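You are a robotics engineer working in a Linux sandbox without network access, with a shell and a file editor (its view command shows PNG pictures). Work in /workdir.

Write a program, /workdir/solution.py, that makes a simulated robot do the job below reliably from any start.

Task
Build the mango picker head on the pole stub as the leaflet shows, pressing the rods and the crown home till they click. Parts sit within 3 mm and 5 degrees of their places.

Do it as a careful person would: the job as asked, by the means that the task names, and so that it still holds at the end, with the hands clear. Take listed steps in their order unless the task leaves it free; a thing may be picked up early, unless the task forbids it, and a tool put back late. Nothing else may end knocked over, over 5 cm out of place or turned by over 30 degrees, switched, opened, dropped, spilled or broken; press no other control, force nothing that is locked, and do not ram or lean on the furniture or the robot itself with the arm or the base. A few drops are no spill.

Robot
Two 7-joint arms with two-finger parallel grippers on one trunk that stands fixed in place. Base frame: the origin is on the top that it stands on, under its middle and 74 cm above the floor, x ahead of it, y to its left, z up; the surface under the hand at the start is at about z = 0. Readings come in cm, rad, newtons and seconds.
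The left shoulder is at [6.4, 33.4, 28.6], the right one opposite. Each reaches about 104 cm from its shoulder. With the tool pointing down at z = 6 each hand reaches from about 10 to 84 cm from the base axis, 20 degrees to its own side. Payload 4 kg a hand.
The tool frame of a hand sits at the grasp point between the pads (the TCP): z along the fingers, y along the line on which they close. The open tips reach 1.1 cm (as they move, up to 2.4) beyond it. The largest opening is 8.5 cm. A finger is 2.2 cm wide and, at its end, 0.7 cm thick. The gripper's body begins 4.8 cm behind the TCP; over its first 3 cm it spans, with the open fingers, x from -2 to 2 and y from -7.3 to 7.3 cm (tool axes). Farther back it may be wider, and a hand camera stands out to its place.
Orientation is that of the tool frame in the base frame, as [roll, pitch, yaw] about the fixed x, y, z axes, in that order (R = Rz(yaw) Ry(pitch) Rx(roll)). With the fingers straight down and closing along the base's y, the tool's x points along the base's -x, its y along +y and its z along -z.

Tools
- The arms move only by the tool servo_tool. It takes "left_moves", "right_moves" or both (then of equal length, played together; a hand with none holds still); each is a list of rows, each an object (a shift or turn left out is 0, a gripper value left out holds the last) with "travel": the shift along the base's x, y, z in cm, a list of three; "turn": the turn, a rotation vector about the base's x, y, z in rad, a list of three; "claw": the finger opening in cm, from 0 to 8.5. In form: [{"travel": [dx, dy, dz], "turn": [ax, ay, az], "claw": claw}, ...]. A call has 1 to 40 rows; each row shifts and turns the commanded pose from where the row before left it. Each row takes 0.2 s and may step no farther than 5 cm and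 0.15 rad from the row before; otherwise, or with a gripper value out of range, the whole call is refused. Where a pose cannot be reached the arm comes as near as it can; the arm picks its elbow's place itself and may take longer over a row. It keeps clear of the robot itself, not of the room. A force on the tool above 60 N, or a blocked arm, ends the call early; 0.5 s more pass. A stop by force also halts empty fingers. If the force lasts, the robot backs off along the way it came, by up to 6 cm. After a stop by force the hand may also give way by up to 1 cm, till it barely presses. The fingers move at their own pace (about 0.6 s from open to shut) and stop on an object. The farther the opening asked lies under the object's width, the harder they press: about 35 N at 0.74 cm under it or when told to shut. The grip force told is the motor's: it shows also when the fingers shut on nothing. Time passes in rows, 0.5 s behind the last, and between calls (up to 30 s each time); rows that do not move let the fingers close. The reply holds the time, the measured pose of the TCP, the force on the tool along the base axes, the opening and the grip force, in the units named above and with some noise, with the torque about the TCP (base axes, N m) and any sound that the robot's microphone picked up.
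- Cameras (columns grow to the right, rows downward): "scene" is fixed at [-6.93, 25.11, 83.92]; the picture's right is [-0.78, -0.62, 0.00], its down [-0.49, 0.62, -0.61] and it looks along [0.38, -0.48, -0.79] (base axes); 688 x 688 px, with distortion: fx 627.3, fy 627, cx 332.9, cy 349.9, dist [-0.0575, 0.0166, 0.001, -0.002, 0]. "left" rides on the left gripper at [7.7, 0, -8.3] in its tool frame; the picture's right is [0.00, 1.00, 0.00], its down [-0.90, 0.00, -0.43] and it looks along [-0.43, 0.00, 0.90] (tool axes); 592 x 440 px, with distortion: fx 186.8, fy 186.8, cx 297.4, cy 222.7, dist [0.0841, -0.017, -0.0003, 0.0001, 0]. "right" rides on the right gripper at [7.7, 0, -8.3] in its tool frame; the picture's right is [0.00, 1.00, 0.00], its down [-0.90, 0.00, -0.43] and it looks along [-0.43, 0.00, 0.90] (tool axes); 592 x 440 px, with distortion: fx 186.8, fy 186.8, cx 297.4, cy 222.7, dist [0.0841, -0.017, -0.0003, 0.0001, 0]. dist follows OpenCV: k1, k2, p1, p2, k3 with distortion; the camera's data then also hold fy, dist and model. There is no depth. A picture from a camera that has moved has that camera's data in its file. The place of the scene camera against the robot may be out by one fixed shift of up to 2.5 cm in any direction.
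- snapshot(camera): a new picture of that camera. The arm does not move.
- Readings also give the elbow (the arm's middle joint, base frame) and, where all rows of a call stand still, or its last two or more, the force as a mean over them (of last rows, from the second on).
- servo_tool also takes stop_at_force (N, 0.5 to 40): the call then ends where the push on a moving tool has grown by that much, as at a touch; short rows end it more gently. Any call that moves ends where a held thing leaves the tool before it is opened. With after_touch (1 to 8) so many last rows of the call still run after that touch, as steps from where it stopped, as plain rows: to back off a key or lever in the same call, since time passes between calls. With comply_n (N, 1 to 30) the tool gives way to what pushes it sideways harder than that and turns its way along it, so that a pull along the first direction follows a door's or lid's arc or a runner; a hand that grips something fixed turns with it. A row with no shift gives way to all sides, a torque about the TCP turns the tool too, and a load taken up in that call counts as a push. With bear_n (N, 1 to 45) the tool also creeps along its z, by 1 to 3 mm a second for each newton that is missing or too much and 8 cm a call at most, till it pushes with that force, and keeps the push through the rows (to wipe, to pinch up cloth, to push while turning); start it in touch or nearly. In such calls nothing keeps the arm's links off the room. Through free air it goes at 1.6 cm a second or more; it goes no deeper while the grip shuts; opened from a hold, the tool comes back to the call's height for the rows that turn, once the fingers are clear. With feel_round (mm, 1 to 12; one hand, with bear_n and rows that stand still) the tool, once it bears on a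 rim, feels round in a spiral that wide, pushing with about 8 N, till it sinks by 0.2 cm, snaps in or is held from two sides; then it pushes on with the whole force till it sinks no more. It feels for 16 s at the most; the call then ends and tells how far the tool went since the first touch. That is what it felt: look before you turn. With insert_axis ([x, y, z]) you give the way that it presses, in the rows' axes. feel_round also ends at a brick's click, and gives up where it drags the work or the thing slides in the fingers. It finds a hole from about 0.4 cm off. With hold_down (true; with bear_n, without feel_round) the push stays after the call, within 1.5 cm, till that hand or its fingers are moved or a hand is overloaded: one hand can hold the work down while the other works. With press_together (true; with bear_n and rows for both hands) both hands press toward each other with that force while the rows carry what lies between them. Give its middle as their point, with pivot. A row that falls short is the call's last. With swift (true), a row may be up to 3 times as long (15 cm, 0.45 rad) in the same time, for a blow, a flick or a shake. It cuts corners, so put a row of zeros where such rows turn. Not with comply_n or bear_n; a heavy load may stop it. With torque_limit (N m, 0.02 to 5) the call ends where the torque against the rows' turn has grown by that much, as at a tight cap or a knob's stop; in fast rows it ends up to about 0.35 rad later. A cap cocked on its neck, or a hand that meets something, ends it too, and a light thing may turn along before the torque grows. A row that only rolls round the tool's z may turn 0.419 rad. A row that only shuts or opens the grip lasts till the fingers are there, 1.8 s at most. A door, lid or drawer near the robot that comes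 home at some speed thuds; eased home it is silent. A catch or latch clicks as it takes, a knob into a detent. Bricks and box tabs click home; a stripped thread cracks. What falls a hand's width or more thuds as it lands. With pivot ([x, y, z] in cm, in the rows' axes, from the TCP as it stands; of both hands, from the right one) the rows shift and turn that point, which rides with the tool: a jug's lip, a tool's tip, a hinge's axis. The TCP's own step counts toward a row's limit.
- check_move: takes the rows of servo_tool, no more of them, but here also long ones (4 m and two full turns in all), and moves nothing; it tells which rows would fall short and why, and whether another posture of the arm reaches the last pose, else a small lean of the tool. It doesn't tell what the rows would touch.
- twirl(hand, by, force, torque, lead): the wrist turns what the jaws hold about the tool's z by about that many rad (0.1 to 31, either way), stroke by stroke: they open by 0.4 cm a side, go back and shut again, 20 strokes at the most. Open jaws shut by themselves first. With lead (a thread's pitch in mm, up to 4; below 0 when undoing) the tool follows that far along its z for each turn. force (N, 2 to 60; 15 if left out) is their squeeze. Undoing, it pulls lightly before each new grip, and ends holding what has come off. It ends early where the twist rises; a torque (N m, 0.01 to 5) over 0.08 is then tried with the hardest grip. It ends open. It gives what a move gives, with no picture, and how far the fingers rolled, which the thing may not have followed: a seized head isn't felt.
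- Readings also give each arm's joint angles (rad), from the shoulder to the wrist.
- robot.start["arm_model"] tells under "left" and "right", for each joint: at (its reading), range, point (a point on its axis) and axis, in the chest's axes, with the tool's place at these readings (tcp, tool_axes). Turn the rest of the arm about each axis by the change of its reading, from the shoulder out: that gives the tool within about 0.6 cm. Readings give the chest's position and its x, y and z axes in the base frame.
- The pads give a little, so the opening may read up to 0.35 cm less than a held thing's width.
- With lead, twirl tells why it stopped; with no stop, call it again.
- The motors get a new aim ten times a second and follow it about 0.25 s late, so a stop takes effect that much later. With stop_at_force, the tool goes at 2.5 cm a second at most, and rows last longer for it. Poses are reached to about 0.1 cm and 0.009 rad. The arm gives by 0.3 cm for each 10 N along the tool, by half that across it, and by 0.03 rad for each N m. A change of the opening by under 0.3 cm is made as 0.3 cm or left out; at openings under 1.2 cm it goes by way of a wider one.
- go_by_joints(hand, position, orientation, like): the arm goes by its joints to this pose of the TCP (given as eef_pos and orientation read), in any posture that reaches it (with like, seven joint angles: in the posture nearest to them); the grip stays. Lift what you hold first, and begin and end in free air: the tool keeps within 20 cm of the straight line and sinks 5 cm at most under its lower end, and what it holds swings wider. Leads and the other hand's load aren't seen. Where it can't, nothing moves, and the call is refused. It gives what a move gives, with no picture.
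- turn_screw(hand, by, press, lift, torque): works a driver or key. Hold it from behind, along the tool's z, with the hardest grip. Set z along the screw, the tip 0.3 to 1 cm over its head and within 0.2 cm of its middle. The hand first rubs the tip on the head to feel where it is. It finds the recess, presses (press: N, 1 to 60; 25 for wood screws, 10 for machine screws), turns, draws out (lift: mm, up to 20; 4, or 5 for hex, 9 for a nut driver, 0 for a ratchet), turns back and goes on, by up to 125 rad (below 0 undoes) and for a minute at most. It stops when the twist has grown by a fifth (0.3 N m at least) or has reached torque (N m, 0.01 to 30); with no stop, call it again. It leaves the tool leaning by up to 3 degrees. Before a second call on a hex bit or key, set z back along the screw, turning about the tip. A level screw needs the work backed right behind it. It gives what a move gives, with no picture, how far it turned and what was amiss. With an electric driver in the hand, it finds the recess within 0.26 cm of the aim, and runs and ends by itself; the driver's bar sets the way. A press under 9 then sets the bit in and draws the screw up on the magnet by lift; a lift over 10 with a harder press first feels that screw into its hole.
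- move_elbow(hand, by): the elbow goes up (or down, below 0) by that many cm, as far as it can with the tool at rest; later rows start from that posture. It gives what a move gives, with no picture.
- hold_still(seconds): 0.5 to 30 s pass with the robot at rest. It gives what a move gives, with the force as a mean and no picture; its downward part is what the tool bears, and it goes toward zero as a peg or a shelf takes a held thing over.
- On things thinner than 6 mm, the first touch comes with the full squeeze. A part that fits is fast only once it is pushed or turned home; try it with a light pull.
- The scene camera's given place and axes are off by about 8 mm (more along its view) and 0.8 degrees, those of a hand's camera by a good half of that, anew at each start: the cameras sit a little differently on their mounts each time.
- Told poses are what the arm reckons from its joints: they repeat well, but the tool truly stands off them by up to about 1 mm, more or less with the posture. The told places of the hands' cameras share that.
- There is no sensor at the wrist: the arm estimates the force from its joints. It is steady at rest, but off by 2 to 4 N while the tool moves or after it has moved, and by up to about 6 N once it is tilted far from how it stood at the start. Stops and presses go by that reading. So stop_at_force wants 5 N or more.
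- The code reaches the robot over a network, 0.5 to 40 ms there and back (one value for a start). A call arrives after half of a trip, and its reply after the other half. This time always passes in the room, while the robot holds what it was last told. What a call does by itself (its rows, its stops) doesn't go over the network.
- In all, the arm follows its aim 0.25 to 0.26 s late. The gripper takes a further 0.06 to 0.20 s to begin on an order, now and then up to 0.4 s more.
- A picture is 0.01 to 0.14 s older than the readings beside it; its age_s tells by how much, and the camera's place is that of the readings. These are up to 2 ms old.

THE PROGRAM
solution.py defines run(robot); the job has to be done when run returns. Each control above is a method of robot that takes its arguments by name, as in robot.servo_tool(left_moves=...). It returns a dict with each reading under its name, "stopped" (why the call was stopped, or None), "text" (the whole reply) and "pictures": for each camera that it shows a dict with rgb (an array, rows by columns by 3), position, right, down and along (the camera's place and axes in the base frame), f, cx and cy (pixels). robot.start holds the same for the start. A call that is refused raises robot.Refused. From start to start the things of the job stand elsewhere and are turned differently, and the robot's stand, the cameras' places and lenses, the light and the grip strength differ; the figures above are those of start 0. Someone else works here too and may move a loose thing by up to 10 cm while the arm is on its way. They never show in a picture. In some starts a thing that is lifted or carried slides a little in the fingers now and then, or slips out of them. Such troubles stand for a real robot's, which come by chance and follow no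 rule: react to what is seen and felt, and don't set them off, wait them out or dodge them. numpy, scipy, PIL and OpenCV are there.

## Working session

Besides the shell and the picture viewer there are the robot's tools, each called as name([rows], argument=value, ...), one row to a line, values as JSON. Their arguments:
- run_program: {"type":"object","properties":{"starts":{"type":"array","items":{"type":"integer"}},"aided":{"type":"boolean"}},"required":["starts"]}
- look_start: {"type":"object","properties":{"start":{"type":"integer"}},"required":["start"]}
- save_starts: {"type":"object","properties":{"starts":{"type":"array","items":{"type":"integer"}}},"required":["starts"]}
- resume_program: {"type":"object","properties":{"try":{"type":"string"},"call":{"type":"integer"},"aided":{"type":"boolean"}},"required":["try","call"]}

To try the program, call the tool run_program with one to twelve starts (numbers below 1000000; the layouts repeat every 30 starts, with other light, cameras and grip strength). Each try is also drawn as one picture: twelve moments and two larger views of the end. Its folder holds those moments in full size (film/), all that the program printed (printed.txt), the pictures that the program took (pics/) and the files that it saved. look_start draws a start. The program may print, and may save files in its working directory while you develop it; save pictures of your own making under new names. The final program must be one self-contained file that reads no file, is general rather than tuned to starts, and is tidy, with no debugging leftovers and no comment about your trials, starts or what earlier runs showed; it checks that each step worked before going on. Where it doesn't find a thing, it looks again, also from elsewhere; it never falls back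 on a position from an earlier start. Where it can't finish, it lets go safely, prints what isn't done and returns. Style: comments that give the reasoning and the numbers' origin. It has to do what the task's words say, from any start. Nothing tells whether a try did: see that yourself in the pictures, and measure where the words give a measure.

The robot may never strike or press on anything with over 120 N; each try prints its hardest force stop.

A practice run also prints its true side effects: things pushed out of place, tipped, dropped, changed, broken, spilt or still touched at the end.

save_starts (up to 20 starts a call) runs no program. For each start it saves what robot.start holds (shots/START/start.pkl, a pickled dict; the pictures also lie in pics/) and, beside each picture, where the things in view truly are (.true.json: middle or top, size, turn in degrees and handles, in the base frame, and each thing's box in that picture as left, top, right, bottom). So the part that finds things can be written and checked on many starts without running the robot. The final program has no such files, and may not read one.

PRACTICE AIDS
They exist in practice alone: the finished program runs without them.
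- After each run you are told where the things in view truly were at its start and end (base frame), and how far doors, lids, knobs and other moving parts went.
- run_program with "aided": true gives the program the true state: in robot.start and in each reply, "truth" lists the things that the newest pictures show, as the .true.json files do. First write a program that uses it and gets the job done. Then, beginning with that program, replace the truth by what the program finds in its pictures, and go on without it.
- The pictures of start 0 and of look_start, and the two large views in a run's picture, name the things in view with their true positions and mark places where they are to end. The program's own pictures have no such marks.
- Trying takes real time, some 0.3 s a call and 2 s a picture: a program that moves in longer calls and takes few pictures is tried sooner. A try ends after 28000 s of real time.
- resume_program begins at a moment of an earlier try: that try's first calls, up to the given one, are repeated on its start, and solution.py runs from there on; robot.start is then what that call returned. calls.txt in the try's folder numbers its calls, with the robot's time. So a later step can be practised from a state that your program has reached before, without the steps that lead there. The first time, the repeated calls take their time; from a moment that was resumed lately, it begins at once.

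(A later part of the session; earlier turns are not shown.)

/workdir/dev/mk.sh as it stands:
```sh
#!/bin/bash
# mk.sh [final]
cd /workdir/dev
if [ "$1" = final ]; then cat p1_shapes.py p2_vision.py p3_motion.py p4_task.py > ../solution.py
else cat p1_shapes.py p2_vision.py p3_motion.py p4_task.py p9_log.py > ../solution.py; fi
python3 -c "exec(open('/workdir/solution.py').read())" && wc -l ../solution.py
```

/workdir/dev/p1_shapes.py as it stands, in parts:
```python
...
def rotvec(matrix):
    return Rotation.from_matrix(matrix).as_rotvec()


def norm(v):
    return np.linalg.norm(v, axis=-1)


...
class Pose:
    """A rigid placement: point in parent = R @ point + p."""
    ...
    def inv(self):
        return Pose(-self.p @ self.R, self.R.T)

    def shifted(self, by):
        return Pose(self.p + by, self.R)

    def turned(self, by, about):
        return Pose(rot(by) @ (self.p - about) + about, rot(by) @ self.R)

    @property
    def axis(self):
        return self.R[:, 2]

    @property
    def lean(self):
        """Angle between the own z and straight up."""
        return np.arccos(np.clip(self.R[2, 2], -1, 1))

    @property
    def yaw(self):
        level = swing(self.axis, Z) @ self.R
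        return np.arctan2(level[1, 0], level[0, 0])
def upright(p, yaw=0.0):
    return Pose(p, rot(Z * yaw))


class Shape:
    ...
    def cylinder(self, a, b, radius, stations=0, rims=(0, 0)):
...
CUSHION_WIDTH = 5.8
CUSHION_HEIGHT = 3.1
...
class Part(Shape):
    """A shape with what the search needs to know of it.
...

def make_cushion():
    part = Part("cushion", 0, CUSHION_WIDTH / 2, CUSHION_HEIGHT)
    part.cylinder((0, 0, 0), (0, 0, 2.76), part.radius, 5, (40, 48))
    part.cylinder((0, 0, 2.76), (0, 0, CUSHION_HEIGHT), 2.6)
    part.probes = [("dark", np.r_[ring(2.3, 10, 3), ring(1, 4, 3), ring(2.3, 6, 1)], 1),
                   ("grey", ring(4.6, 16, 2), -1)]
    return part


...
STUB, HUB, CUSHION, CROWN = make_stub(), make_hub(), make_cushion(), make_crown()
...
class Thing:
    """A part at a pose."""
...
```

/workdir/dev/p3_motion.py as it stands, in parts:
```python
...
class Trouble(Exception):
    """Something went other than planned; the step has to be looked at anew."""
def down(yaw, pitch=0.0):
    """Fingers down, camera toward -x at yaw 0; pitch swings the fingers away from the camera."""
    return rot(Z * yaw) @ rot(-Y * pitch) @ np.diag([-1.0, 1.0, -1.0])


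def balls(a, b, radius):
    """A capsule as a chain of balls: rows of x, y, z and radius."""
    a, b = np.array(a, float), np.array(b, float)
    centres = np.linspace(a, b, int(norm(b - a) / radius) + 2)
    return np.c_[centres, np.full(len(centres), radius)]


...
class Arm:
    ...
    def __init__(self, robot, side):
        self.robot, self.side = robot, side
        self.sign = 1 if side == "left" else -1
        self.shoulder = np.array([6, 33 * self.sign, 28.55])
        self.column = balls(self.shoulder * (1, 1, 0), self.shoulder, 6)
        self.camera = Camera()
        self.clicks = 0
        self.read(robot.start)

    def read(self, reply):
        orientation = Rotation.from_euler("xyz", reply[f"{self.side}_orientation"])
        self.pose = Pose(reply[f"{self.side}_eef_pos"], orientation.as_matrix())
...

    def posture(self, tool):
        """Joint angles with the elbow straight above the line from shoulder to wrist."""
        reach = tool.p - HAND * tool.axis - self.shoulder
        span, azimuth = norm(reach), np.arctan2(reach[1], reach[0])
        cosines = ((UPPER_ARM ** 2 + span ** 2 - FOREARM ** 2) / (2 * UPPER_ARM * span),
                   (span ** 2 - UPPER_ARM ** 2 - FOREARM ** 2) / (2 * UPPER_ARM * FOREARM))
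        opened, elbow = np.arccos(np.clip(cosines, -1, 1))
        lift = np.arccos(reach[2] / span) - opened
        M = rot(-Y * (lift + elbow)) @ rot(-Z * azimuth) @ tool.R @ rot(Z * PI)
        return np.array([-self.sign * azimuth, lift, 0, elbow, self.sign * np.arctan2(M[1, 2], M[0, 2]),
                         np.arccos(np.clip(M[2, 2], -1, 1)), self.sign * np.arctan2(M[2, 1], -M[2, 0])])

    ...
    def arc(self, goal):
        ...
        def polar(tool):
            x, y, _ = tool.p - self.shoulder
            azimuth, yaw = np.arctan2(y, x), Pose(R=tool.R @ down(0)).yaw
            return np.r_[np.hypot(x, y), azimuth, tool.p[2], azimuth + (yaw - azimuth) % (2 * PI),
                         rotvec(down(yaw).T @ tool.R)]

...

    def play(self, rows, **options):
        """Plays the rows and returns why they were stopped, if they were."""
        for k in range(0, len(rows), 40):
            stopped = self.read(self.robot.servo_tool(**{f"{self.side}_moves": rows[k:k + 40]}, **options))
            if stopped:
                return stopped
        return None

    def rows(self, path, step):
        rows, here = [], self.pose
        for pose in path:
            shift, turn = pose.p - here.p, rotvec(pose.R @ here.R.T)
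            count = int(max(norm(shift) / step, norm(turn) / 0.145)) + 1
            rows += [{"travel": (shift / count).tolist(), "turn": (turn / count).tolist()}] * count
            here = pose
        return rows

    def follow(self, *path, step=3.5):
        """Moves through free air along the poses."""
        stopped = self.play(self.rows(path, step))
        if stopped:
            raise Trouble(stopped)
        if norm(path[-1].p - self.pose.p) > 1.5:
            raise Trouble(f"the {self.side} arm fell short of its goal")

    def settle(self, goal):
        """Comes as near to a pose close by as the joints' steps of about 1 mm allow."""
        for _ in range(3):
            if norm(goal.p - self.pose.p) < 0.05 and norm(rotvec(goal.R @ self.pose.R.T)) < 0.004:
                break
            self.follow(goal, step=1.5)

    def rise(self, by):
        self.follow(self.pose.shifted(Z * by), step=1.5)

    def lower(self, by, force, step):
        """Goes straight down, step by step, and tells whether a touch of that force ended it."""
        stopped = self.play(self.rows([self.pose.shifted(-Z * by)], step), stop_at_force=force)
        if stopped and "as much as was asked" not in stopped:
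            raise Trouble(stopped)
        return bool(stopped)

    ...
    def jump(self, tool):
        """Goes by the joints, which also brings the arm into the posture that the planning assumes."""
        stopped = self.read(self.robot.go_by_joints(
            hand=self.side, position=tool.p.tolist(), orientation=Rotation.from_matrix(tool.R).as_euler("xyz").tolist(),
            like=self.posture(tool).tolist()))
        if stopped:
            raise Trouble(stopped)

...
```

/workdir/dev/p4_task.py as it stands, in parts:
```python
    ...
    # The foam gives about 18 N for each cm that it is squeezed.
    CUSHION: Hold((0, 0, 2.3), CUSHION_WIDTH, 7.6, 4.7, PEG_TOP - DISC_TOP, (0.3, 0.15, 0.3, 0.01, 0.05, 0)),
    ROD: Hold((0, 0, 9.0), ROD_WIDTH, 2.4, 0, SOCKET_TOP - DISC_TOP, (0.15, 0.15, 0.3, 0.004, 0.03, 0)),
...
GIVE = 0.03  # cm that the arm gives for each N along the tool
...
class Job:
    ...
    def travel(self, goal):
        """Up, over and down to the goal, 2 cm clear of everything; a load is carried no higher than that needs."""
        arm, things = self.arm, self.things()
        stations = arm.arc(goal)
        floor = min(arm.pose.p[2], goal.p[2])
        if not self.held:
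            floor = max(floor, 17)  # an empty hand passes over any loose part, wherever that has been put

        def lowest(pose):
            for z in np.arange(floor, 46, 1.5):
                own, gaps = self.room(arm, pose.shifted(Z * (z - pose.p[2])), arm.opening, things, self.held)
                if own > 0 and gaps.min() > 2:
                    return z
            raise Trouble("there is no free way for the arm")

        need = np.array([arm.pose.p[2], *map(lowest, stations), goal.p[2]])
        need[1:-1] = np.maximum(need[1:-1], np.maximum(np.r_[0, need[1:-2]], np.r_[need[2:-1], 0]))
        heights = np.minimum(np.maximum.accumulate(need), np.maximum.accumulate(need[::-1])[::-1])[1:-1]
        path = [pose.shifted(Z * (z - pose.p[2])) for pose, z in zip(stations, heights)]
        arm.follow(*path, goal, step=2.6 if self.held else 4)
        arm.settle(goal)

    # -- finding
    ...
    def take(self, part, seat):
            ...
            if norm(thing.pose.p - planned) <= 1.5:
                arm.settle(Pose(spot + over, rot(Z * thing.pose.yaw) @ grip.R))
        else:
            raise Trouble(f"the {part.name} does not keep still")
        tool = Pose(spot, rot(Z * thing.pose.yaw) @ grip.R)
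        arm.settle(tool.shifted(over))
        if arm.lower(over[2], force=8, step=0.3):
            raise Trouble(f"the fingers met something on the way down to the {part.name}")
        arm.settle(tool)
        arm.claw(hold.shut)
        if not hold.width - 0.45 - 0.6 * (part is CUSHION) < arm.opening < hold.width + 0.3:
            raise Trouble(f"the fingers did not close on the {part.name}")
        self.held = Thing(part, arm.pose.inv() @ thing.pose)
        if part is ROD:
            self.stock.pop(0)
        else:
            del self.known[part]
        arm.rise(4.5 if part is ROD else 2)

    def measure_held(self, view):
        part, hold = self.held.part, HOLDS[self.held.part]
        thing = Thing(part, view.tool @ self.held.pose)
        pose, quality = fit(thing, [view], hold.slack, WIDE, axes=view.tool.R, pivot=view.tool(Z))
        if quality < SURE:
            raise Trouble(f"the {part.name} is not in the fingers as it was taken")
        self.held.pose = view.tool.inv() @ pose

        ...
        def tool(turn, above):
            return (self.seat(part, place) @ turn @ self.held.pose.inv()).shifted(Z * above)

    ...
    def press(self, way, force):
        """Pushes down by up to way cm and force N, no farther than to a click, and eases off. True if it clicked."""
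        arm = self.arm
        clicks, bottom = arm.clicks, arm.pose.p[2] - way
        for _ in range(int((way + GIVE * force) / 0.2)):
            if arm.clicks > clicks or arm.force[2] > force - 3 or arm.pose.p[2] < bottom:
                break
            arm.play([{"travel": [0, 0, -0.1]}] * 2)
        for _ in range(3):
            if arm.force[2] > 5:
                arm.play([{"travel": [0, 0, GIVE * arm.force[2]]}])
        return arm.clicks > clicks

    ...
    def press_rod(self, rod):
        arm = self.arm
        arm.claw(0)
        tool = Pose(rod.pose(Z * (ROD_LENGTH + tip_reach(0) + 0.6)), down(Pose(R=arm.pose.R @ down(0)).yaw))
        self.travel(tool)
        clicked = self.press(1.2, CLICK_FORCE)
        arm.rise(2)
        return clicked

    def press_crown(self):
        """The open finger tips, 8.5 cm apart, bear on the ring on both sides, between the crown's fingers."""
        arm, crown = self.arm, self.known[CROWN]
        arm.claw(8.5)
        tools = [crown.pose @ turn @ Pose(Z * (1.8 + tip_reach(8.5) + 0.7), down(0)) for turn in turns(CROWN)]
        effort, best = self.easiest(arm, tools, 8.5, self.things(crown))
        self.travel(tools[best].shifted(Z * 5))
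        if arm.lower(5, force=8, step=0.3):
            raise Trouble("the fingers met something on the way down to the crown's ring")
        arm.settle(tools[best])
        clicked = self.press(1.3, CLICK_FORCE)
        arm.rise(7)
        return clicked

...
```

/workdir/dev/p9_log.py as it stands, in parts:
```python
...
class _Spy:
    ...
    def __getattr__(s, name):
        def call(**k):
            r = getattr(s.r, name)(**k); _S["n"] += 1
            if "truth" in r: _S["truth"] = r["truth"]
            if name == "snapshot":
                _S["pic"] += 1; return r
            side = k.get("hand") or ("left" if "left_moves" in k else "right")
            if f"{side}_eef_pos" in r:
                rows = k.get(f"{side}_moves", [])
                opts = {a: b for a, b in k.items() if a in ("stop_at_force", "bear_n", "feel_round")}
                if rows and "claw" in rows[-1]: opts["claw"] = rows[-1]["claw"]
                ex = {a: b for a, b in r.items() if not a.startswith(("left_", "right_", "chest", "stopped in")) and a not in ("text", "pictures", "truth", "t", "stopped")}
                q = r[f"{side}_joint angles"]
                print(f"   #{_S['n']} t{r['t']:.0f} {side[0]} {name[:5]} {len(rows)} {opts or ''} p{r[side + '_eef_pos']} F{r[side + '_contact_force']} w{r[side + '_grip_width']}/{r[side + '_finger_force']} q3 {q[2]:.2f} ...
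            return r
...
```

View /workdir/dev/a.png

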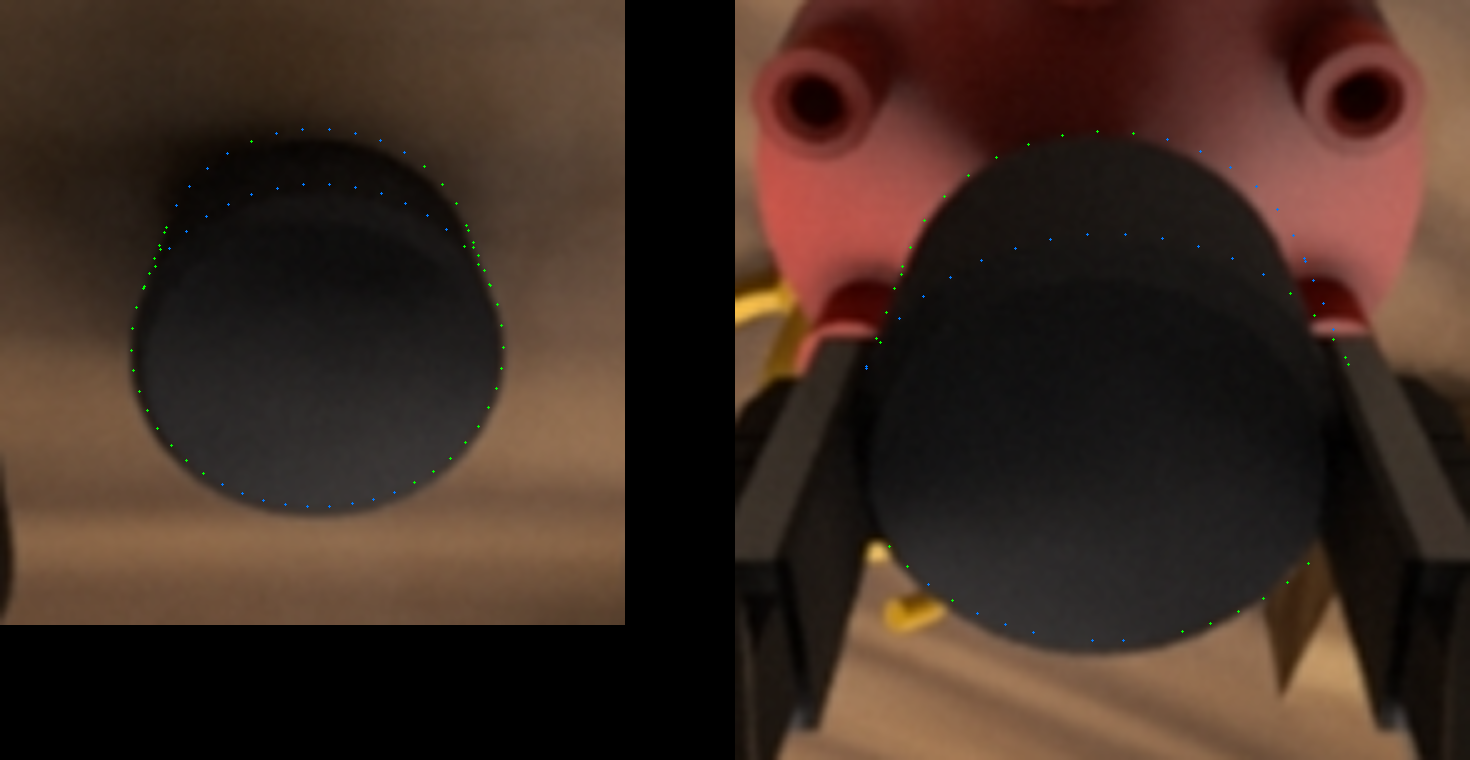

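```bash
cd /workdir && python3 - <<'EOF'
s=open('dev/p1_shapes.py').read()
s=s.replace('''def make_cushion():
    part = Part("cushion", 0, CUSHION_WIDTH / 2, CUSHION_HEIGHT)
    part.cylinder((0, 0, 0), (0, 0, 2.76), part.radius, 5, (40, 48))
    part.cylinder((0, 0, 2.76), (0, 0, CUSHION_HEIGHT), 2.6)
''','''def make_cushion(width=CUSHION_WIDTH):
    """The foam cushion; in a grip it is squashed to that width along its y."""
    part = Part("cushion", 0, CUSHION_WIDTH / 2, CUSHION_HEIGHT)
    part.cylinder((0, 0, 0), (0, 0, 2.76), part.radius, 5 if width == CUSHION_WIDTH else 0, (40, 48))
    part.cylinder((0, 0, 2.76), (0, 0, CUSHION_HEIGHT), 2.6)
    part.points[:, 1] *= width / CUSHION_WIDTH
    part.solids[..., 1] /= width / CUSHION_WIDTH
''')
open('dev/p1_shapes.py','w').write(s)

s=open('dev/p3_motion.py').read()
s=s.replace('''        self.read(robot.start)

''','''        self.read(robot.start)
        self.aim = self.pose  # the commanded pose, from which the next rows count

''')
a=s.index("    def play(self"); b=s.index("    def rise(self")
s=s[:a]+'''    def play(self, rows, **options):
        """Plays the rows and returns why they were stopped, if they were."""
        for k in range(0, len(rows), 40):
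            stopped = self.read(self.robot.servo_tool(**{f"{self.side}_moves": rows[k:k + 40]}, **options))
            if stopped:
                self.aim = self.pose
                return stopped
        return None

    def move(self, path, step, **options):
        rows = []
        for pose in path:
            shift, turn = pose.p - self.aim.p, rotvec(pose.R @ self.aim.R.T)
            count = int(max(norm(shift) / step, norm(turn) / 0.145) + 0.999) or 1
            rows += [{"travel": (shift / count).tolist(), "turn": (turn / count).tolist()}] * count
            self.aim = pose
        return self.play(rows, **options)

    def follow(self, *path, step=1.5):
        """Moves through free air along the poses, and ends within the joints' steps of about 1 mm."""
        for _ in range(3):
            stopped = self.move(path, step)
            if stopped:
                raise Trouble(stopped)
            miss = path[-1].inv() @ self.pose
            if norm(miss.p) < 0.16 and norm(rotvec(miss.R)) < 0.012:
                return
            self.aim, path = self.pose, path[-1:]
        if norm(miss.p) > 1:
            raise Trouble(f"the {self.side} arm fell short of its goal")

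'''+s[b:]
s=s.replace("self.follow(self.pose.shifted(Z * by), step=1.5)","self.follow(Pose(np.r_[self.aim.p[:2], self.pose.p[2] + by], self.aim.R))")
s=s.replace("stopped = self.play(self.rows([self.pose.shifted(-Z * by)], step), stop_at_force=force)","stopped = self.move([self.aim.shifted(-Z * by)], step, stop_at_force=force)")
s=s.replace('''            like=self.posture(tool).tolist()))
''','''            like=self.posture(tool).tolist()))
        self.aim = self.pose
''')
open('dev/p3_motion.py','w').write(s)

s=open('dev/p4_task.py').read()
s=s.replace("(0.3, 0.15, 0.3, 0.01, 0.05, 0))","(0.3, 0.15, 0.3, 0, 0, 0))")
s=s.replace("        arm.settle(goal)\n","")
s=s.replace("        arm.settle(tool)\n","")
s=s.replace("        arm.settle(tools[best])\n","")
s=s.replace("arm.settle(","arm.follow(")
s=s.replace('''        self.held = Thing(part, arm.pose.inv() @ thing.pose)
''','''        if part is CUSHION:
            thing.pose = upright(thing.pose.p, arm.yaw)
        self.held = Thing(part, arm.pose.inv() @ thing.pose)
''')
s=s.replace('''        thing = Thing(part, view.tool @ self.held.pose)
        pose, quality''','''        thing = Thing(make_cushion(self.arm.opening) if part is CUSHION else part, view.tool @ self.held.pose)
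        pose, quality''')
s=s.replace("down(Pose(R=arm.pose.R @ down(0)).yaw)","down(arm.yaw)")
s=s.replace('''            arm.play([{"travel": [0, 0, -0.1]}] * 2)''','''            arm.move([arm.aim.shifted(-0.2 * Z)], 0.1)''')
s=s.replace('''                arm.play([{"travel": [0, 0, GIVE * arm.force[2]]}])''','''                arm.move([arm.aim.shifted(GIVE * arm.force[2] * Z)], 1)''')
open('dev/p4_task.py','w').write(s)
s=open('dev/p3_motion.py').read()
s=s.replace('''    def posture(self, tool):''','''    @property
    def yaw(self):
        return hand_yaw(self.pose)

    def posture(self, tool):''')
s=s.replace("Pose(R=tool.R @ down(0)).yaw","hand_yaw(tool)")
s=s.replace('''def balls(a, b''','''def hand_yaw(tool):
    return Pose(R=tool.R @ down(0)).yaw


def balls(a, b''')
open('dev/p3_motion.py','w').write(s)
s=open('dev/p9_log.py').read()
s=s.replace('("left_", "right_", "chest", "stopped in")','("left_", "right_", "chest", "stopped in", "left j", "right j")')
s=s.replace('''q3 {q[2]:.2f} q7 {q[6]:.2f}''','''el{r[side + '_elbow']} q3 {q[2]:.2f} q7 {q[6]:.2f}''')
open('dev/p9_log.py','w').write(s)
EOF
dev/mk.sh
```

```text
1273 ../solution.py
```

run_program(starts=[1,2,3,4,5,8,11,24], aided=true)

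```text
start 1: the program ran to its end; ended at 370 s after 246 calls; force stops 0; side effects: none; picture: runs/012_start1/film.png
truly, at the start (base frame, cm): picker hub middle [21.4, 3.1, 3.0], turned 178.0 degrees; fruit cushion middle [42.8, 0.6, 1.6], turned -102.0 degrees; basket rod middle [27.7, -12.0, 6.3], turned -106.0 degrees; basket rod middle [26.4, -16.8, 6.3], turned -106.0 degrees; basket rod middle [25.0, -21.7, 6.3], turned -106.0 degrees; basket rod middle [33.0, -13.5, 6.3], turned -106.0 degrees; basket rod middle [31.7, -18.3, 6.3], turned -106.0 degrees; basket rod middle [30.3, -23.1, 6.3], turned -106.0 degrees; finger crown middle [31.1, 18.3, 3.5], turned 120.0 degrees; leaflet middle [59.0, 9.3, 13.3], turned -87.0 degrees; rod block middle [29.0, -17.6, 1.7], turned -106.0 degrees
truly, at the end (base frame, cm): picker hub middle [29.0, 0.0, 8.0], turned 150.0 degrees; fruit cushion middle [28.9, -0.1, 10.6], turned -74.0 degrees; basket rod middle [33.1, 2.4, 14.5], turned 167.0 degrees; basket rod middle [29.0, -4.8, 14.5], turned -31.0 degrees; basket rod middle [24.8, 2.4, 14.5], turned -152.0 degrees; basket rod middle [33.1, -2.4, 14.5], turned -58.0 degrees; basket rod middle [24.8, -2.4, 14.5], turned -48.0 degrees; basket rod middle [29.0, 4.8, 14.5], turned -105.0 degrees; finger crown middle [29.0, 0.0, 22.3], turned 150.0 degrees; leaflet middle [59.0, 9.3, 13.3], turned -87.0 degrees
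hub set in; clicked: False
cushion set in; clicked: False
rod set in; clicked: True
rod set in; clicked: True
rod set in; clicked: True
rod set in; clicked: True
rod set in; clicked: True
rod set in; clicked: True
crown set in; clicked: True
calls 246 pics 41 cpu 13

start 2: the program ran to its end; ended at 44 s after 16 calls; force stops 0; side effects: none; picture: runs/012_start2/film.png
truly, at the start (base frame, cm): picker hub middle [15.1, -10.3, 3.0], turned -21.0 degrees; fruit cushion middle [23.3, 3.6, 1.6], turned -50.0 degrees; basket rod middle [30.0, -22.2, 6.3], turned -77.0 degrees; basket rod middle [31.2, -27.1, 6.3], turned -77.0 degrees; basket rod middle [32.3, -32.0, 6.3], turned -77.0 degrees; basket rod middle [35.4, -21.0, 6.3], turned -77.0 degrees; basket rod middle [36.5, -25.9, 6.3], turned -77.0 degrees; basket rod middle [37.7, -30.7, 6.3], turned -77.0 degrees; finger crown middle [31.7, 27.1, 3.5], turned 158.0 degrees; leaflet middle [58.9, -0.7, 13.3], turned -85.0 degrees; rod block middle [33.9, -26.5, 1.7], turned -77.0 degrees
truly, at the end (base frame, cm): picker hub middle [15.1, -10.3, 3.0], turned -21.0 degrees; fruit cushion middle [23.3, 3.6, 1.6], turned -50.0 degrees; basket rod middle [30.0, -22.2, 6.3], turned -77.0 degrees; basket rod middle [31.2, -27.1, 6.3], turned -77.0 degrees; basket rod middle [32.3, -32.0, 6.3], turned -77.0 degrees; basket rod middle [35.4, -21.0, 6.3], turned -77.0 degrees; basket rod middle [36.5, -25.9, 6.3], turned -77.0 degrees; basket rod middle [37.7, -30.7, 6.3], turned -77.0 degrees; finger crown middle [31.7, 27.1, 3.5], turned 158.0 degrees; rod block middle [33.9, -26.5, 1.7], turned -77.0 degrees; leaflet middle [58.9, -0.7, 13.3], turned -85.0 degrees
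!! TROUBLE in calibrate: the right camera could not be calibrated on the stub
Not done: the right camera could not be calibrated on the stub
calls 16 pics 6 cpu 5

start 3: the program ran to its end; ended at 78 s after 29 calls; force stops 0; side effects: none; picture: runs/012_start3/film.png
truly, at the start (base frame, cm): picker hub middle [32.6, 11.2, 3.0], turned 100.0 degrees; fruit cushion middle [44.0, 28.2, 1.6], turned -103.0 degrees; basket rod middle [10.0, -4.2, 6.3], turned -82.0 degrees; basket rod middle [10.7, -9.1, 6.3], turned -82.0 degrees; basket rod middle [11.4, -14.1, 6.3], turned -82.0 degrees; basket rod middle [15.5, -3.5, 6.3], turned -82.0 degrees; basket rod middle [16.2, -8.4, 6.3], turned -82.0 degrees; basket rod middle [16.8, -13.4, 6.3], turned -82.0 degrees; finger crown middle [23.5, 36.2, 3.5], turned 111.0 degrees; leaflet middle [55.0, -5.6, 13.3], turned -96.0 degrees; rod block middle [13.4, -8.8, 1.7], turned -82.0 degrees
truly, at the end (base frame, cm): picker hub middle [32.6, 11.2, 3.0], turned 100.0 degrees; fruit cushion middle [44.0, 28.2, 1.6], turned -103.0 degrees; basket rod middle [10.0, -4.2, 6.3], turned -82.0 degrees; basket rod middle [10.7, -9.1, 6.3], turned -82.0 degrees; basket rod middle [11.4, -14.1, 6.3], turned -82.0 degrees; basket rod middle [15.5, -3.5, 6.3], turned -82.0 degrees; basket rod middle [16.2, -8.4, 6.3], turned -82.0 degrees; basket rod middle [16.8, -13.4, 6.3], turned -82.0 degrees; finger crown middle [23.5, 36.2, 3.5], turned 111.0 degrees; rod block middle [13.4, -8.8, 1.7], turned -82.0 degrees; leaflet middle [55.0, -5.6, 13.3], turned -96.0 degrees
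!! TROUBLE in calibrate: the left camera could not be calibrated on the stub
Not done: the left camera could not be calibrated on the stub
calls 29 pics 11 cpu 3

start 4: the program ran to its end; ended at 424 s after 251 calls; force stops 0; side effects: none; picture: runs/012_start4/film.png
truly, at the start (base frame, cm): picker hub middle [23.6, 18.0, 3.0], turned 176.0 degrees; fruit cushion middle [46.8, 10.5, 1.6], turned 0.0 degrees; basket rod middle [26.5, -5.7, 6.3], turned -117.0 degrees; basket rod middle [24.2, -10.1, 6.3], turned -117.0 degrees; basket rod middle [21.9, -14.6, 6.3], turned -117.0 degrees; basket rod middle [31.4, -8.2, 6.3], turned -117.0 degrees; basket rod middle [29.1, -12.6, 6.3], turned -117.0 degrees; basket rod middle [26.8, -17.1, 6.3], turned -117.0 degrees; finger crown middle [46.6, 32.9, 3.5], turned -153.0 degrees; leaflet middle [64.2, 2.6, 13.3], turned -91.0 degrees; rod block middle [26.7, -11.4, 1.7], turned -117.0 degrees
truly, at the end (base frame, cm): picker hub middle [34.0, 5.0, 8.0], turned 150.0 degrees; fruit cushion middle [34.0, 5.0, 10.6], turned 0.0 degrees; basket rod middle [38.1, 7.4, 14.5], turned -160.0 degrees; basket rod middle [34.0, 0.2, 14.5], turned -30.0 degrees; basket rod middle [29.8, 7.3, 14.5], turned -174.0 degrees; basket rod middle [38.2, 2.6, 14.5], turned -60.0 degrees; basket rod middle [29.8, 2.5, 14.5], turned -136.0 degrees; basket rod middle [33.9, 9.8, 14.5], turned -120.0 degrees; finger crown middle [34.0, 5.0, 22.3], turned -149.0 degrees; leaflet middle [64.2, 2.6, 13.3], turned -91.0 degrees
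hub set in; clicked: False
cushion set in; clicked: False
rod set in; clicked: True
rod set in; clicked: True
rod set in; clicked: True
rod set in; clicked: True
rod set in; clicked: True
rod set in; clicked: True
crown set in; clicked: True
calls 251 pics 41 cpu 15

start 5: the program ran to its end; ended at 394 s after 246 calls; force stops 0; side effects: none; picture: runs/012_start5/film.png
truly, at the start (base frame, cm): picker hub middle [29.6, 5.4, 3.0], turned 175.0 degrees; fruit cushion middle [44.6, 1.7, 1.6], turned 139.0 degrees; basket rod middle [33.6, -17.6, 6.3], turned -96.0 degrees; basket rod middle [33.0, -22.5, 6.3], turned -96.0 degrees; basket rod middle [32.4, -27.5, 6.3], turned -96.0 degrees; basket rod middle [39.0, -18.2, 6.3], turned -96.0 degrees; basket rod middle [38.5, -23.2, 6.3], turned -96.0 degrees; basket rod middle [37.9, -28.1, 6.3], turned -96.0 degrees; finger crown middle [22.0, 24.3, 3.5], turned 40.0 degrees; rod block middle [35.7, -22.8, 1.7], turned -96.0 degrees; leaflet middle [67.9, -4.1, 13.3], turned -79.0 degrees
truly, at the end (base frame, cm): picker hub middle [34.0, -5.0, 8.0], turned -151.0 degrees; fruit cushion middle [34.1, -5.0, 10.6], turned 123.0 degrees; basket rod middle [38.2, -2.7, 14.5], turned 178.0 degrees; basket rod middle [33.9, -9.8, 14.5], turned -32.0 degrees; basket rod middle [29.9, -2.5, 14.5], turned 28.0 degrees; basket rod middle [38.1, -7.5, 14.5], turned -61.0 degrees; basket rod middle [29.8, -7.3, 14.5], turned -107.0 degrees; basket rod middle [34.1, -0.2, 14.5], turned -53.0 degrees; finger crown middle [34.0, -5.0, 22.3], turned 29.0 degrees; rod block middle [35.7, -22.8, 1.7], turned -96.0 degrees
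hub set in; clicked: False
cushion set in; clicked: False
rod set in; clicked: True
rod set in; clicked: True
rod set in; clicked: True
rod set in; clicked: True
rod set in; clicked: True
rod set in; clicked: True
crown set in; clicked: True
calls 246 pics 40 cpu 16

start 8: the program ran to its end; ended at 43 s after 16 calls; force stops 0; side effects: none; picture: runs/012_start8/film.png
truly, at the start (base frame, cm): picker hub middle [5.0, 15.2, 3.0], turned -158.0 degrees; fruit cushion middle [17.1, 0.0, 1.6], turned 110.0 degrees; basket rod middle [30.7, -9.5, 6.3], turned -90.0 degrees; basket rod middle [30.7, -14.5, 6.3], turned -90.0 degrees; basket rod middle [30.7, -19.5, 6.3], turned -90.0 degrees; basket rod middle [36.2, -9.5, 6.3], turned -90.0 degrees; basket rod middle [36.2, -14.5, 6.3], turned -90.0 degrees; basket rod middle [36.2, -19.5, 6.3], turned -90.0 degrees; finger crown middle [29.9, 29.4, 3.5], turned 85.0 degrees; rod block middle [33.5, -14.5, 1.7], turned -90.0 degrees; leaflet middle [62.7, -1.1, 13.3], turned -81.0 degrees
truly, at the end (base frame, cm): picker hub middle [5.0, 15.2, 3.0], turned -158.0 degrees; fruit cushion middle [17.1, 0.0, 1.6], turned 110.0 degrees; basket rod middle [30.7, -9.5, 6.3], turned -90.0 degrees; basket rod middle [30.7, -14.5, 6.3], turned -90.0 degrees; basket rod middle [30.7, -19.5, 6.3], turned -90.0 degrees; basket rod middle [36.2, -9.5, 6.3], turned -90.0 degrees; basket rod middle [36.2, -14.5, 6.3], turned -90.0 degrees; basket rod middle [36.2, -19.5, 6.3], turned -90.0 degrees; finger crown middle [29.9, 29.4, 3.5], turned 85.0 degrees; rod block middle [33.5, -14.5, 1.7], turned -90.0 degrees; leaflet middle [62.7, -1.1, 13.3], turned -81.0 degrees
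!! TROUBLE in calibrate: the right camera could not be calibrated on the stub
Not done: the right camera could not be calibrated on the stub
calls 16 pics 6 cpu 2

start 11: the program ran to its end; ended at 42 s after 17 calls; force stops 0; side effects: none; picture: runs/012_start11/film.png
truly, at the start (base frame, cm): picker hub middle [22.1, -7.4, 3.0], turned 75.0 degrees; fruit cushion middle [50.4, 11.7, 1.6], turned 112.0 degrees; basket rod middle [21.2, -30.9, 6.3], turned -86.0 degrees; basket rod middle [21.6, -35.9, 6.3], turned -86.0 degrees; basket rod middle [22.0, -40.9, 6.3], turned -86.0 degrees; basket rod middle [26.7, -30.5, 6.3], turned -86.0 degrees; basket rod middle [27.1, -35.5, 6.3], turned -86.0 degrees; basket rod middle [27.4, -40.5, 6.3], turned -86.0 degrees; finger crown middle [35.4, 14.3, 3.5], turned 83.0 degrees; leaflet middle [65.8, -21.2, 13.3], turned -106.0 degrees; rod block middle [24.3, -35.7, 1.7], turned -86.0 degrees
truly, at the end (base frame, cm): picker hub middle [22.1, -7.4, 3.0], turned 75.0 degrees; fruit cushion middle [50.4, 11.7, 1.6], turned 112.0 degrees; basket rod middle [21.2, -30.9, 6.3], turned -86.0 degrees; basket rod middle [21.6, -35.9, 6.3], turned -86.0 degrees; basket rod middle [22.0, -40.9, 6.3], turned -86.0 degrees; basket rod middle [26.7, -30.5, 6.3], turned -86.0 degrees; basket rod middle [27.1, -35.5, 6.3], turned -86.0 degrees; basket rod middle [27.4, -40.5, 6.3], turned -86.0 degrees; finger crown middle [35.4, 14.3, 3.5], turned 83.0 degrees; rod block middle [24.3, -35.7, 1.7], turned -86.0 degrees; leaflet middle [65.8, -21.2, 13.3], turned -106.0 degrees
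!! TROUBLE in calibrate: the right camera could not be calibrated on the stub
Not done: the right camera could not be calibrated on the stub
calls 17 pics 6 cpu 2

start 24: the program ran to its end; ended at 416 s after 269 calls; force stops 0; side effects: none; picture: runs/012_start24/film.png
truly, at the start (base frame, cm): picker hub middle [47.0, 15.9, 3.0], turned 62.0 degrees; fruit cushion middle [65.9, 14.1, 1.6], turned 147.0 degrees; basket rod middle [53.0, -8.8, 6.3], turned 169.0 degrees; basket rod middle [48.1, -7.9, 6.3], turned 169.0 degrees; basket rod middle [43.2, -6.9, 6.3], turned 169.0 degrees; basket rod middle [52.0, -14.2, 6.3], turned 169.0 degrees; basket rod middle [47.1, -13.3, 6.3], turned 169.0 degrees; basket rod middle [42.2, -12.3, 6.3], turned 169.0 degrees; finger crown middle [82.6, -8.3, 3.5], turned 14.0 degrees; leaflet middle [55.8, -31.5, 13.3], turned 179.0 degrees; rod block middle [47.6, -10.6, 1.7], turned 169.0 degrees
truly, at the end (base frame, cm): picker hub middle [55.0, 1.0, 8.0], turned 63.0 degrees; fruit cushion middle [55.0, 1.0, 10.6], turned 120.0 degrees; basket rod middle [59.8, 1.2, 14.5], turned -177.0 degrees; basket rod middle [52.4, 5.0, 14.5], turned -42.0 degrees; basket rod middle [52.8, -3.3, 14.5], turned -165.0 degrees; basket rod middle [57.2, 5.3, 14.5], turned 139.0 degrees; basket rod middle [50.2, 0.8, 14.5], turned -119.0 degrees; basket rod middle [57.6, -3.0, 14.5], turned -101.0 degrees; finger crown middle [55.0, 1.0, 22.3], turned 3.0 degrees; leaflet middle [55.8, -31.5, 13.3], turned 179.0 degrees; rod block middle [47.6, -10.6, 1.7], turned 169.0 degrees
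solution.py:1257: RuntimeWarning: invalid value encountered in arccos
  if name == "choose": print("  chose", r[0].side, "pitch", round(float(np.arccos(-r[1].R[2, 2])), 2))
hub set in; clicked: False
cushion set in; clicked: False
rod set in; clicked: True
rod set in; clicked: True
rod set in; clicked: True
rod set in; clicked: True
rod set in; clicked: True
rod set in; clicked: True
crown set in; clicked: True
calls 269 pics 42 cpu 15
```

```bash
cd /workdir; for s in 2 3 8 11; do echo == $s; grep "fit\|find\|cal " runs/012_start$s/log.txt | cut -c1-130; done; grep "cal " runs/012_start24/log.txt | tail -1; grep "fit hub" runs/012_start24/log.txt | cut -c1-150 | head -6
```

```text
== 2
  find pole stub in 2: [24.66, -9.53, 0.0] yaw 89.3 lean 0.0
  find leaflet in 2: [59.53, -0.41, 0.0] yaw -85.3 lean 0.0 | err [0.63, 0.29, -0.05] dyaw -0.3 tilt 0 z [0.0, 26.5]
  fit pole stub q0.76 [24.13, -9.34, -0.39] yaw 89.5 lean 0.0 moved [-0.53, 0.18, -0.39]
  cal q0.76 [24.09, -9.33, -0.01] yaw 89.5 lean 0.0 mount [-0.0, 0.15, -0.33] [-1.1, 0.7, 0.3]
  fit pole stub q0.78 [23.51, -9.53, 0.04] yaw 89.4 lean 0.1 moved [-0.58, -0.2, 0.06]
  cal q0.76 [23.99, -10.09, -0.01] yaw 89.6 lean 0.0 mount [0.46, -0.27, -0.6] [0.2, 3.9, -1.0]
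  fit pole stub q0.74 [24.12, -10.04, -0.1] yaw 89.6 lean 0.2 moved [0.13, 0.06, -0.09]
  cal q0.11 [24.31, -9.57, 0.01] yaw 89.3 lean 0.0 mount [0.54, -0.55, -1.02] [0.5, 0.1, 3.4]
  fit pole stub q0.70 [23.6, -9.73, 0.27] yaw 89.2 lean 0.4 moved [-0.7, -0.16, 0.26]
  cal q0.32 [24.0, -9.9, 0.01] yaw 90.9 lean 0.0 mount [0.3, -0.26, -0.67] [2.8, 16.1, -19.1]
== 3
  find pole stub in 2: [24.31, -0.1, 0.0] yaw 89.7 lean 0.0
  find leaflet in 2: [54.79, -5.69, 0.0] yaw -96.2 lean 0.0 | err [-0.21, -0.09, -0.05] dyaw -0.2 tilt 0 z [0.0, 26.5]
  fit pole stub q0.84 [23.93, 0.0, -1.41] yaw 89.6 lean 0.0 moved [-0.39, 0.11, -1.41]
  cal q0.83 [23.89, 0.02, -0.05] yaw 89.6 lean 0.0 mount [0.0, 0.55, -1.18] [-1.3, 0.3, 0.2]
  fit pole stub q0.80 [23.84, -0.09, -0.08] yaw 89.6 lean 0.1 moved [-0.05, -0.11, -0.03]
  cal q0.80 [23.99, -0.08, -0.05] yaw 89.7 lean 0.0 mount [0.0, 0.47, -1.27] [-0.4, 0.7, -0.4]
  fit pole stub q0.83 [24.06, -0.03, -0.25] yaw 89.9 lean 0.1 moved [0.08, 0.05, -0.2]
  cal q0.79 [23.99, -0.01, -0.02] yaw 89.8 lean 0.0 mount [-0.08, 0.49, -1.38] [-2.0, 1.7, -1.2]
  fit pole stub q0.84 [24.02, 0.06, -0.07] yaw 90.0 lean 0.1 moved [0.03, 0.07, -0.05]
  cal q0.78 [24.0, 0.02, 0.01] yaw 89.6 lean 0.0 mount [-0.15, 0.51, -1.45] [-2.4, 1.1, 4.3]
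  fit pole stub q0.81 [24.12, 0.71, 0.58] yaw 89.9 lean 0.2 moved [0.11, 0.7, 0.58]
  cal q0.82 [24.19, 0.61, 0.02] yaw 89.9 lean 0.0 mount [-0.01, -0.23, 0.48] [-0.3, 3.5, 1.7]
  fit pole stub q0.79 [24.61, 0.19, 0.01] yaw 89.7 lean 0.1 moved [0.42, -0.43, -0.01]
  cal q0.79 [23.94, -0.07, 0.02] yaw 89.9 lean 0.0 mount [0.23, 0.24, 0.85] [-2.8, 7.1, 1.1]
  fit pole stub q0.78 [24.02, -0.19, 0.03] yaw 89.9 lean 0.3 moved [0.09, -0.12, 0.01]
  cal q0.11 [23.94, 0.38, -0.01] yaw 89.9 lean 0.0 mount [0.3, 0.7, 1.26] [-1.4, 5.4, 0.5]
  fit pole stub q0.78 [24.5, -0.06, -0.16] yaw 90.0 lean 0.4 moved [0.56, -0.44, -0.15]
  cal q0.06 [24.39, 0.09, 0.02] yaw 89.9 lean 0.0 mount [0.41, 0.53, 1.0] [-10.2, 7.2, 4.7]
== 8
  find pole stub in 2: [29.47, 4.92, 0.0] yaw 90.1 lean 0.0
  find leaflet in 2: [63.24, -1.01, 0.0] yaw -81.0 lean 0.0 | err [0.54, 0.09, -0.05] dyaw 0.0 tilt 0 z [0.0, 26.5]
  fit pole stub q0.80 [29.4, 5.27, -0.19] yaw 89.9 lean 0.2 moved [-0.07, 0.35, -0.19]
  cal q0.80 [29.51, 5.26, -0.01] yaw 89.9 lean 0.0 mount [0.0, 0.09, -0.17] [2.5, -1.9, -0.9]
  fit pole stub q0.82 [29.1, 5.54, -0.08] yaw 90.0 lean 0.3 moved [-0.41, 0.29, -0.08]
  cal q0.79 [28.96, 4.93, -0.0] yaw 90.0 lean 0.0 mount [0.61, 0.31, -0.11] [4.9, -1.4, -1.7]
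  fit pole stub q0.80 [28.96, 4.89, -0.16] yaw 90.1 lean 0.3 moved [0.0, -0.04, -0.16]
  cal q0.11 [29.41, 5.16, -0.02] yaw 89.9 lean 0.0 mount [0.88, 0.29, -0.36] [10.4, 0.1, 5.1]
  fit pole stub q0.82 [28.93, 5.38, 0.24] yaw 89.9 lean 0.2 moved [-0.48, 0.22, 0.26]
  cal q0.27 [29.08, 5.16, 0.02] yaw 91.0 lean 0.0 mount [0.7, 0.61, -0.16] [20.8, 6.8, -15.1]
== 11
  find pole stub in 2: [34.53, -15.2, 0.0] yaw 90.1 lean 0.0
  find leaflet in 2: [66.89, -21.17, 0.0] yaw -106.4 lean 0.0
  fit pole stub q0.81 [34.43, -15.02, 0.29] yaw 90.0 lean 0.2 moved [-0.1, 0.18, 0.29]
  cal q0.81 [34.5, -15.12, 0.01] yaw 90.0 lean 0.0 mount [0.0, -0.1, 0.23] [3.9, -1.1, -0.5]
  fit pole stub q0.82 [34.42, -14.75, 0.06] yaw 89.7 lean 0.4 moved [-0.09, 0.37, 0.05]
  cal q0.81 [33.97, -15.07, 0.02] yaw 89.7 lean 0.0 mount [0.38, 0.15, 0.44] [6.6, 1.6, 3.8]
  fit pole stub q0.81 [33.96, -15.01, -0.0] yaw 89.8 lean 0.4 moved [-0.01, 0.06, -0.02]
  cal q0.11 [34.27, -15.19, 0.01] yaw 90.1 lean 0.0 mount [0.67, 0.13, 0.35] [4.8, 6.2, 1.0]
  fit pole stub q0.76 [34.17, -14.73, 0.16] yaw 90.0 lean 0.4 moved [-0.11, 0.46, 0.15]
  cal q0.11 [34.24, -14.95, 0.04] yaw 89.3 lean 0.0 mount [0.39, 0.21, 0.46] [0.9, 10.1, 16.4]
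  cal q0.81 [55.07, 0.9, -0.06] yaw -0.1 lean 0.0 mount [0.25, -0.11, 0.62] [5.7, 4.4, 2.8]
  fit hub q0.75 [47.07, 15.86, 0.0] yaw 62.4 lean 0.0 moved [0.25, 0.11, 0.0] | err [0.07, -0.04, 0.0] dyaw 0.4 tilt 0 z [0.0, 6.0]
  fit hub q0.77 [47.06, 15.83, 0.0] yaw 62.3 lean 0.0 moved [-0.01, -0.03, 0.0] | err [0.06, -0.07, 0.0] dyaw 0.3 tilt 0 z [0.0, 6.0]
  fit hub q0.69 [55.15, 0.85, 9.67] yaw 59.9 lean 0.2 moved [0.06, 0.0, 0.08] | err [0.05, -0.06, 0.07] dyaw -0.1 tilt 0 z [9.6, 15.6]
  fit hub q0.66 [55.05, 0.9, 4.96] yaw 0.1 lean 0.0 moved [-0.01, 0.0, 0.02] | err [0.05, 0.0, -0.04] dyaw 0.1 tilt 0 z [5.0, 11.0]
  fit hub q0.65 [55.07, 0.9, 4.98] yaw 0.1 lean 0.0 moved [0.02, -0.0, 0.02] | err [0.07, 0.0, -0.02] dyaw 0.1 tilt 0 z [5.0, 11.0]
  fit hub q0.66 [55.09, 0.93, 5.0] yaw -0.4 lean 0.0 moved [0.02, 0.03, 0.02] | err [0.09, -0.07, 0.0] dyaw -0.4 tilt 0 z [5.0, 11.0]
```

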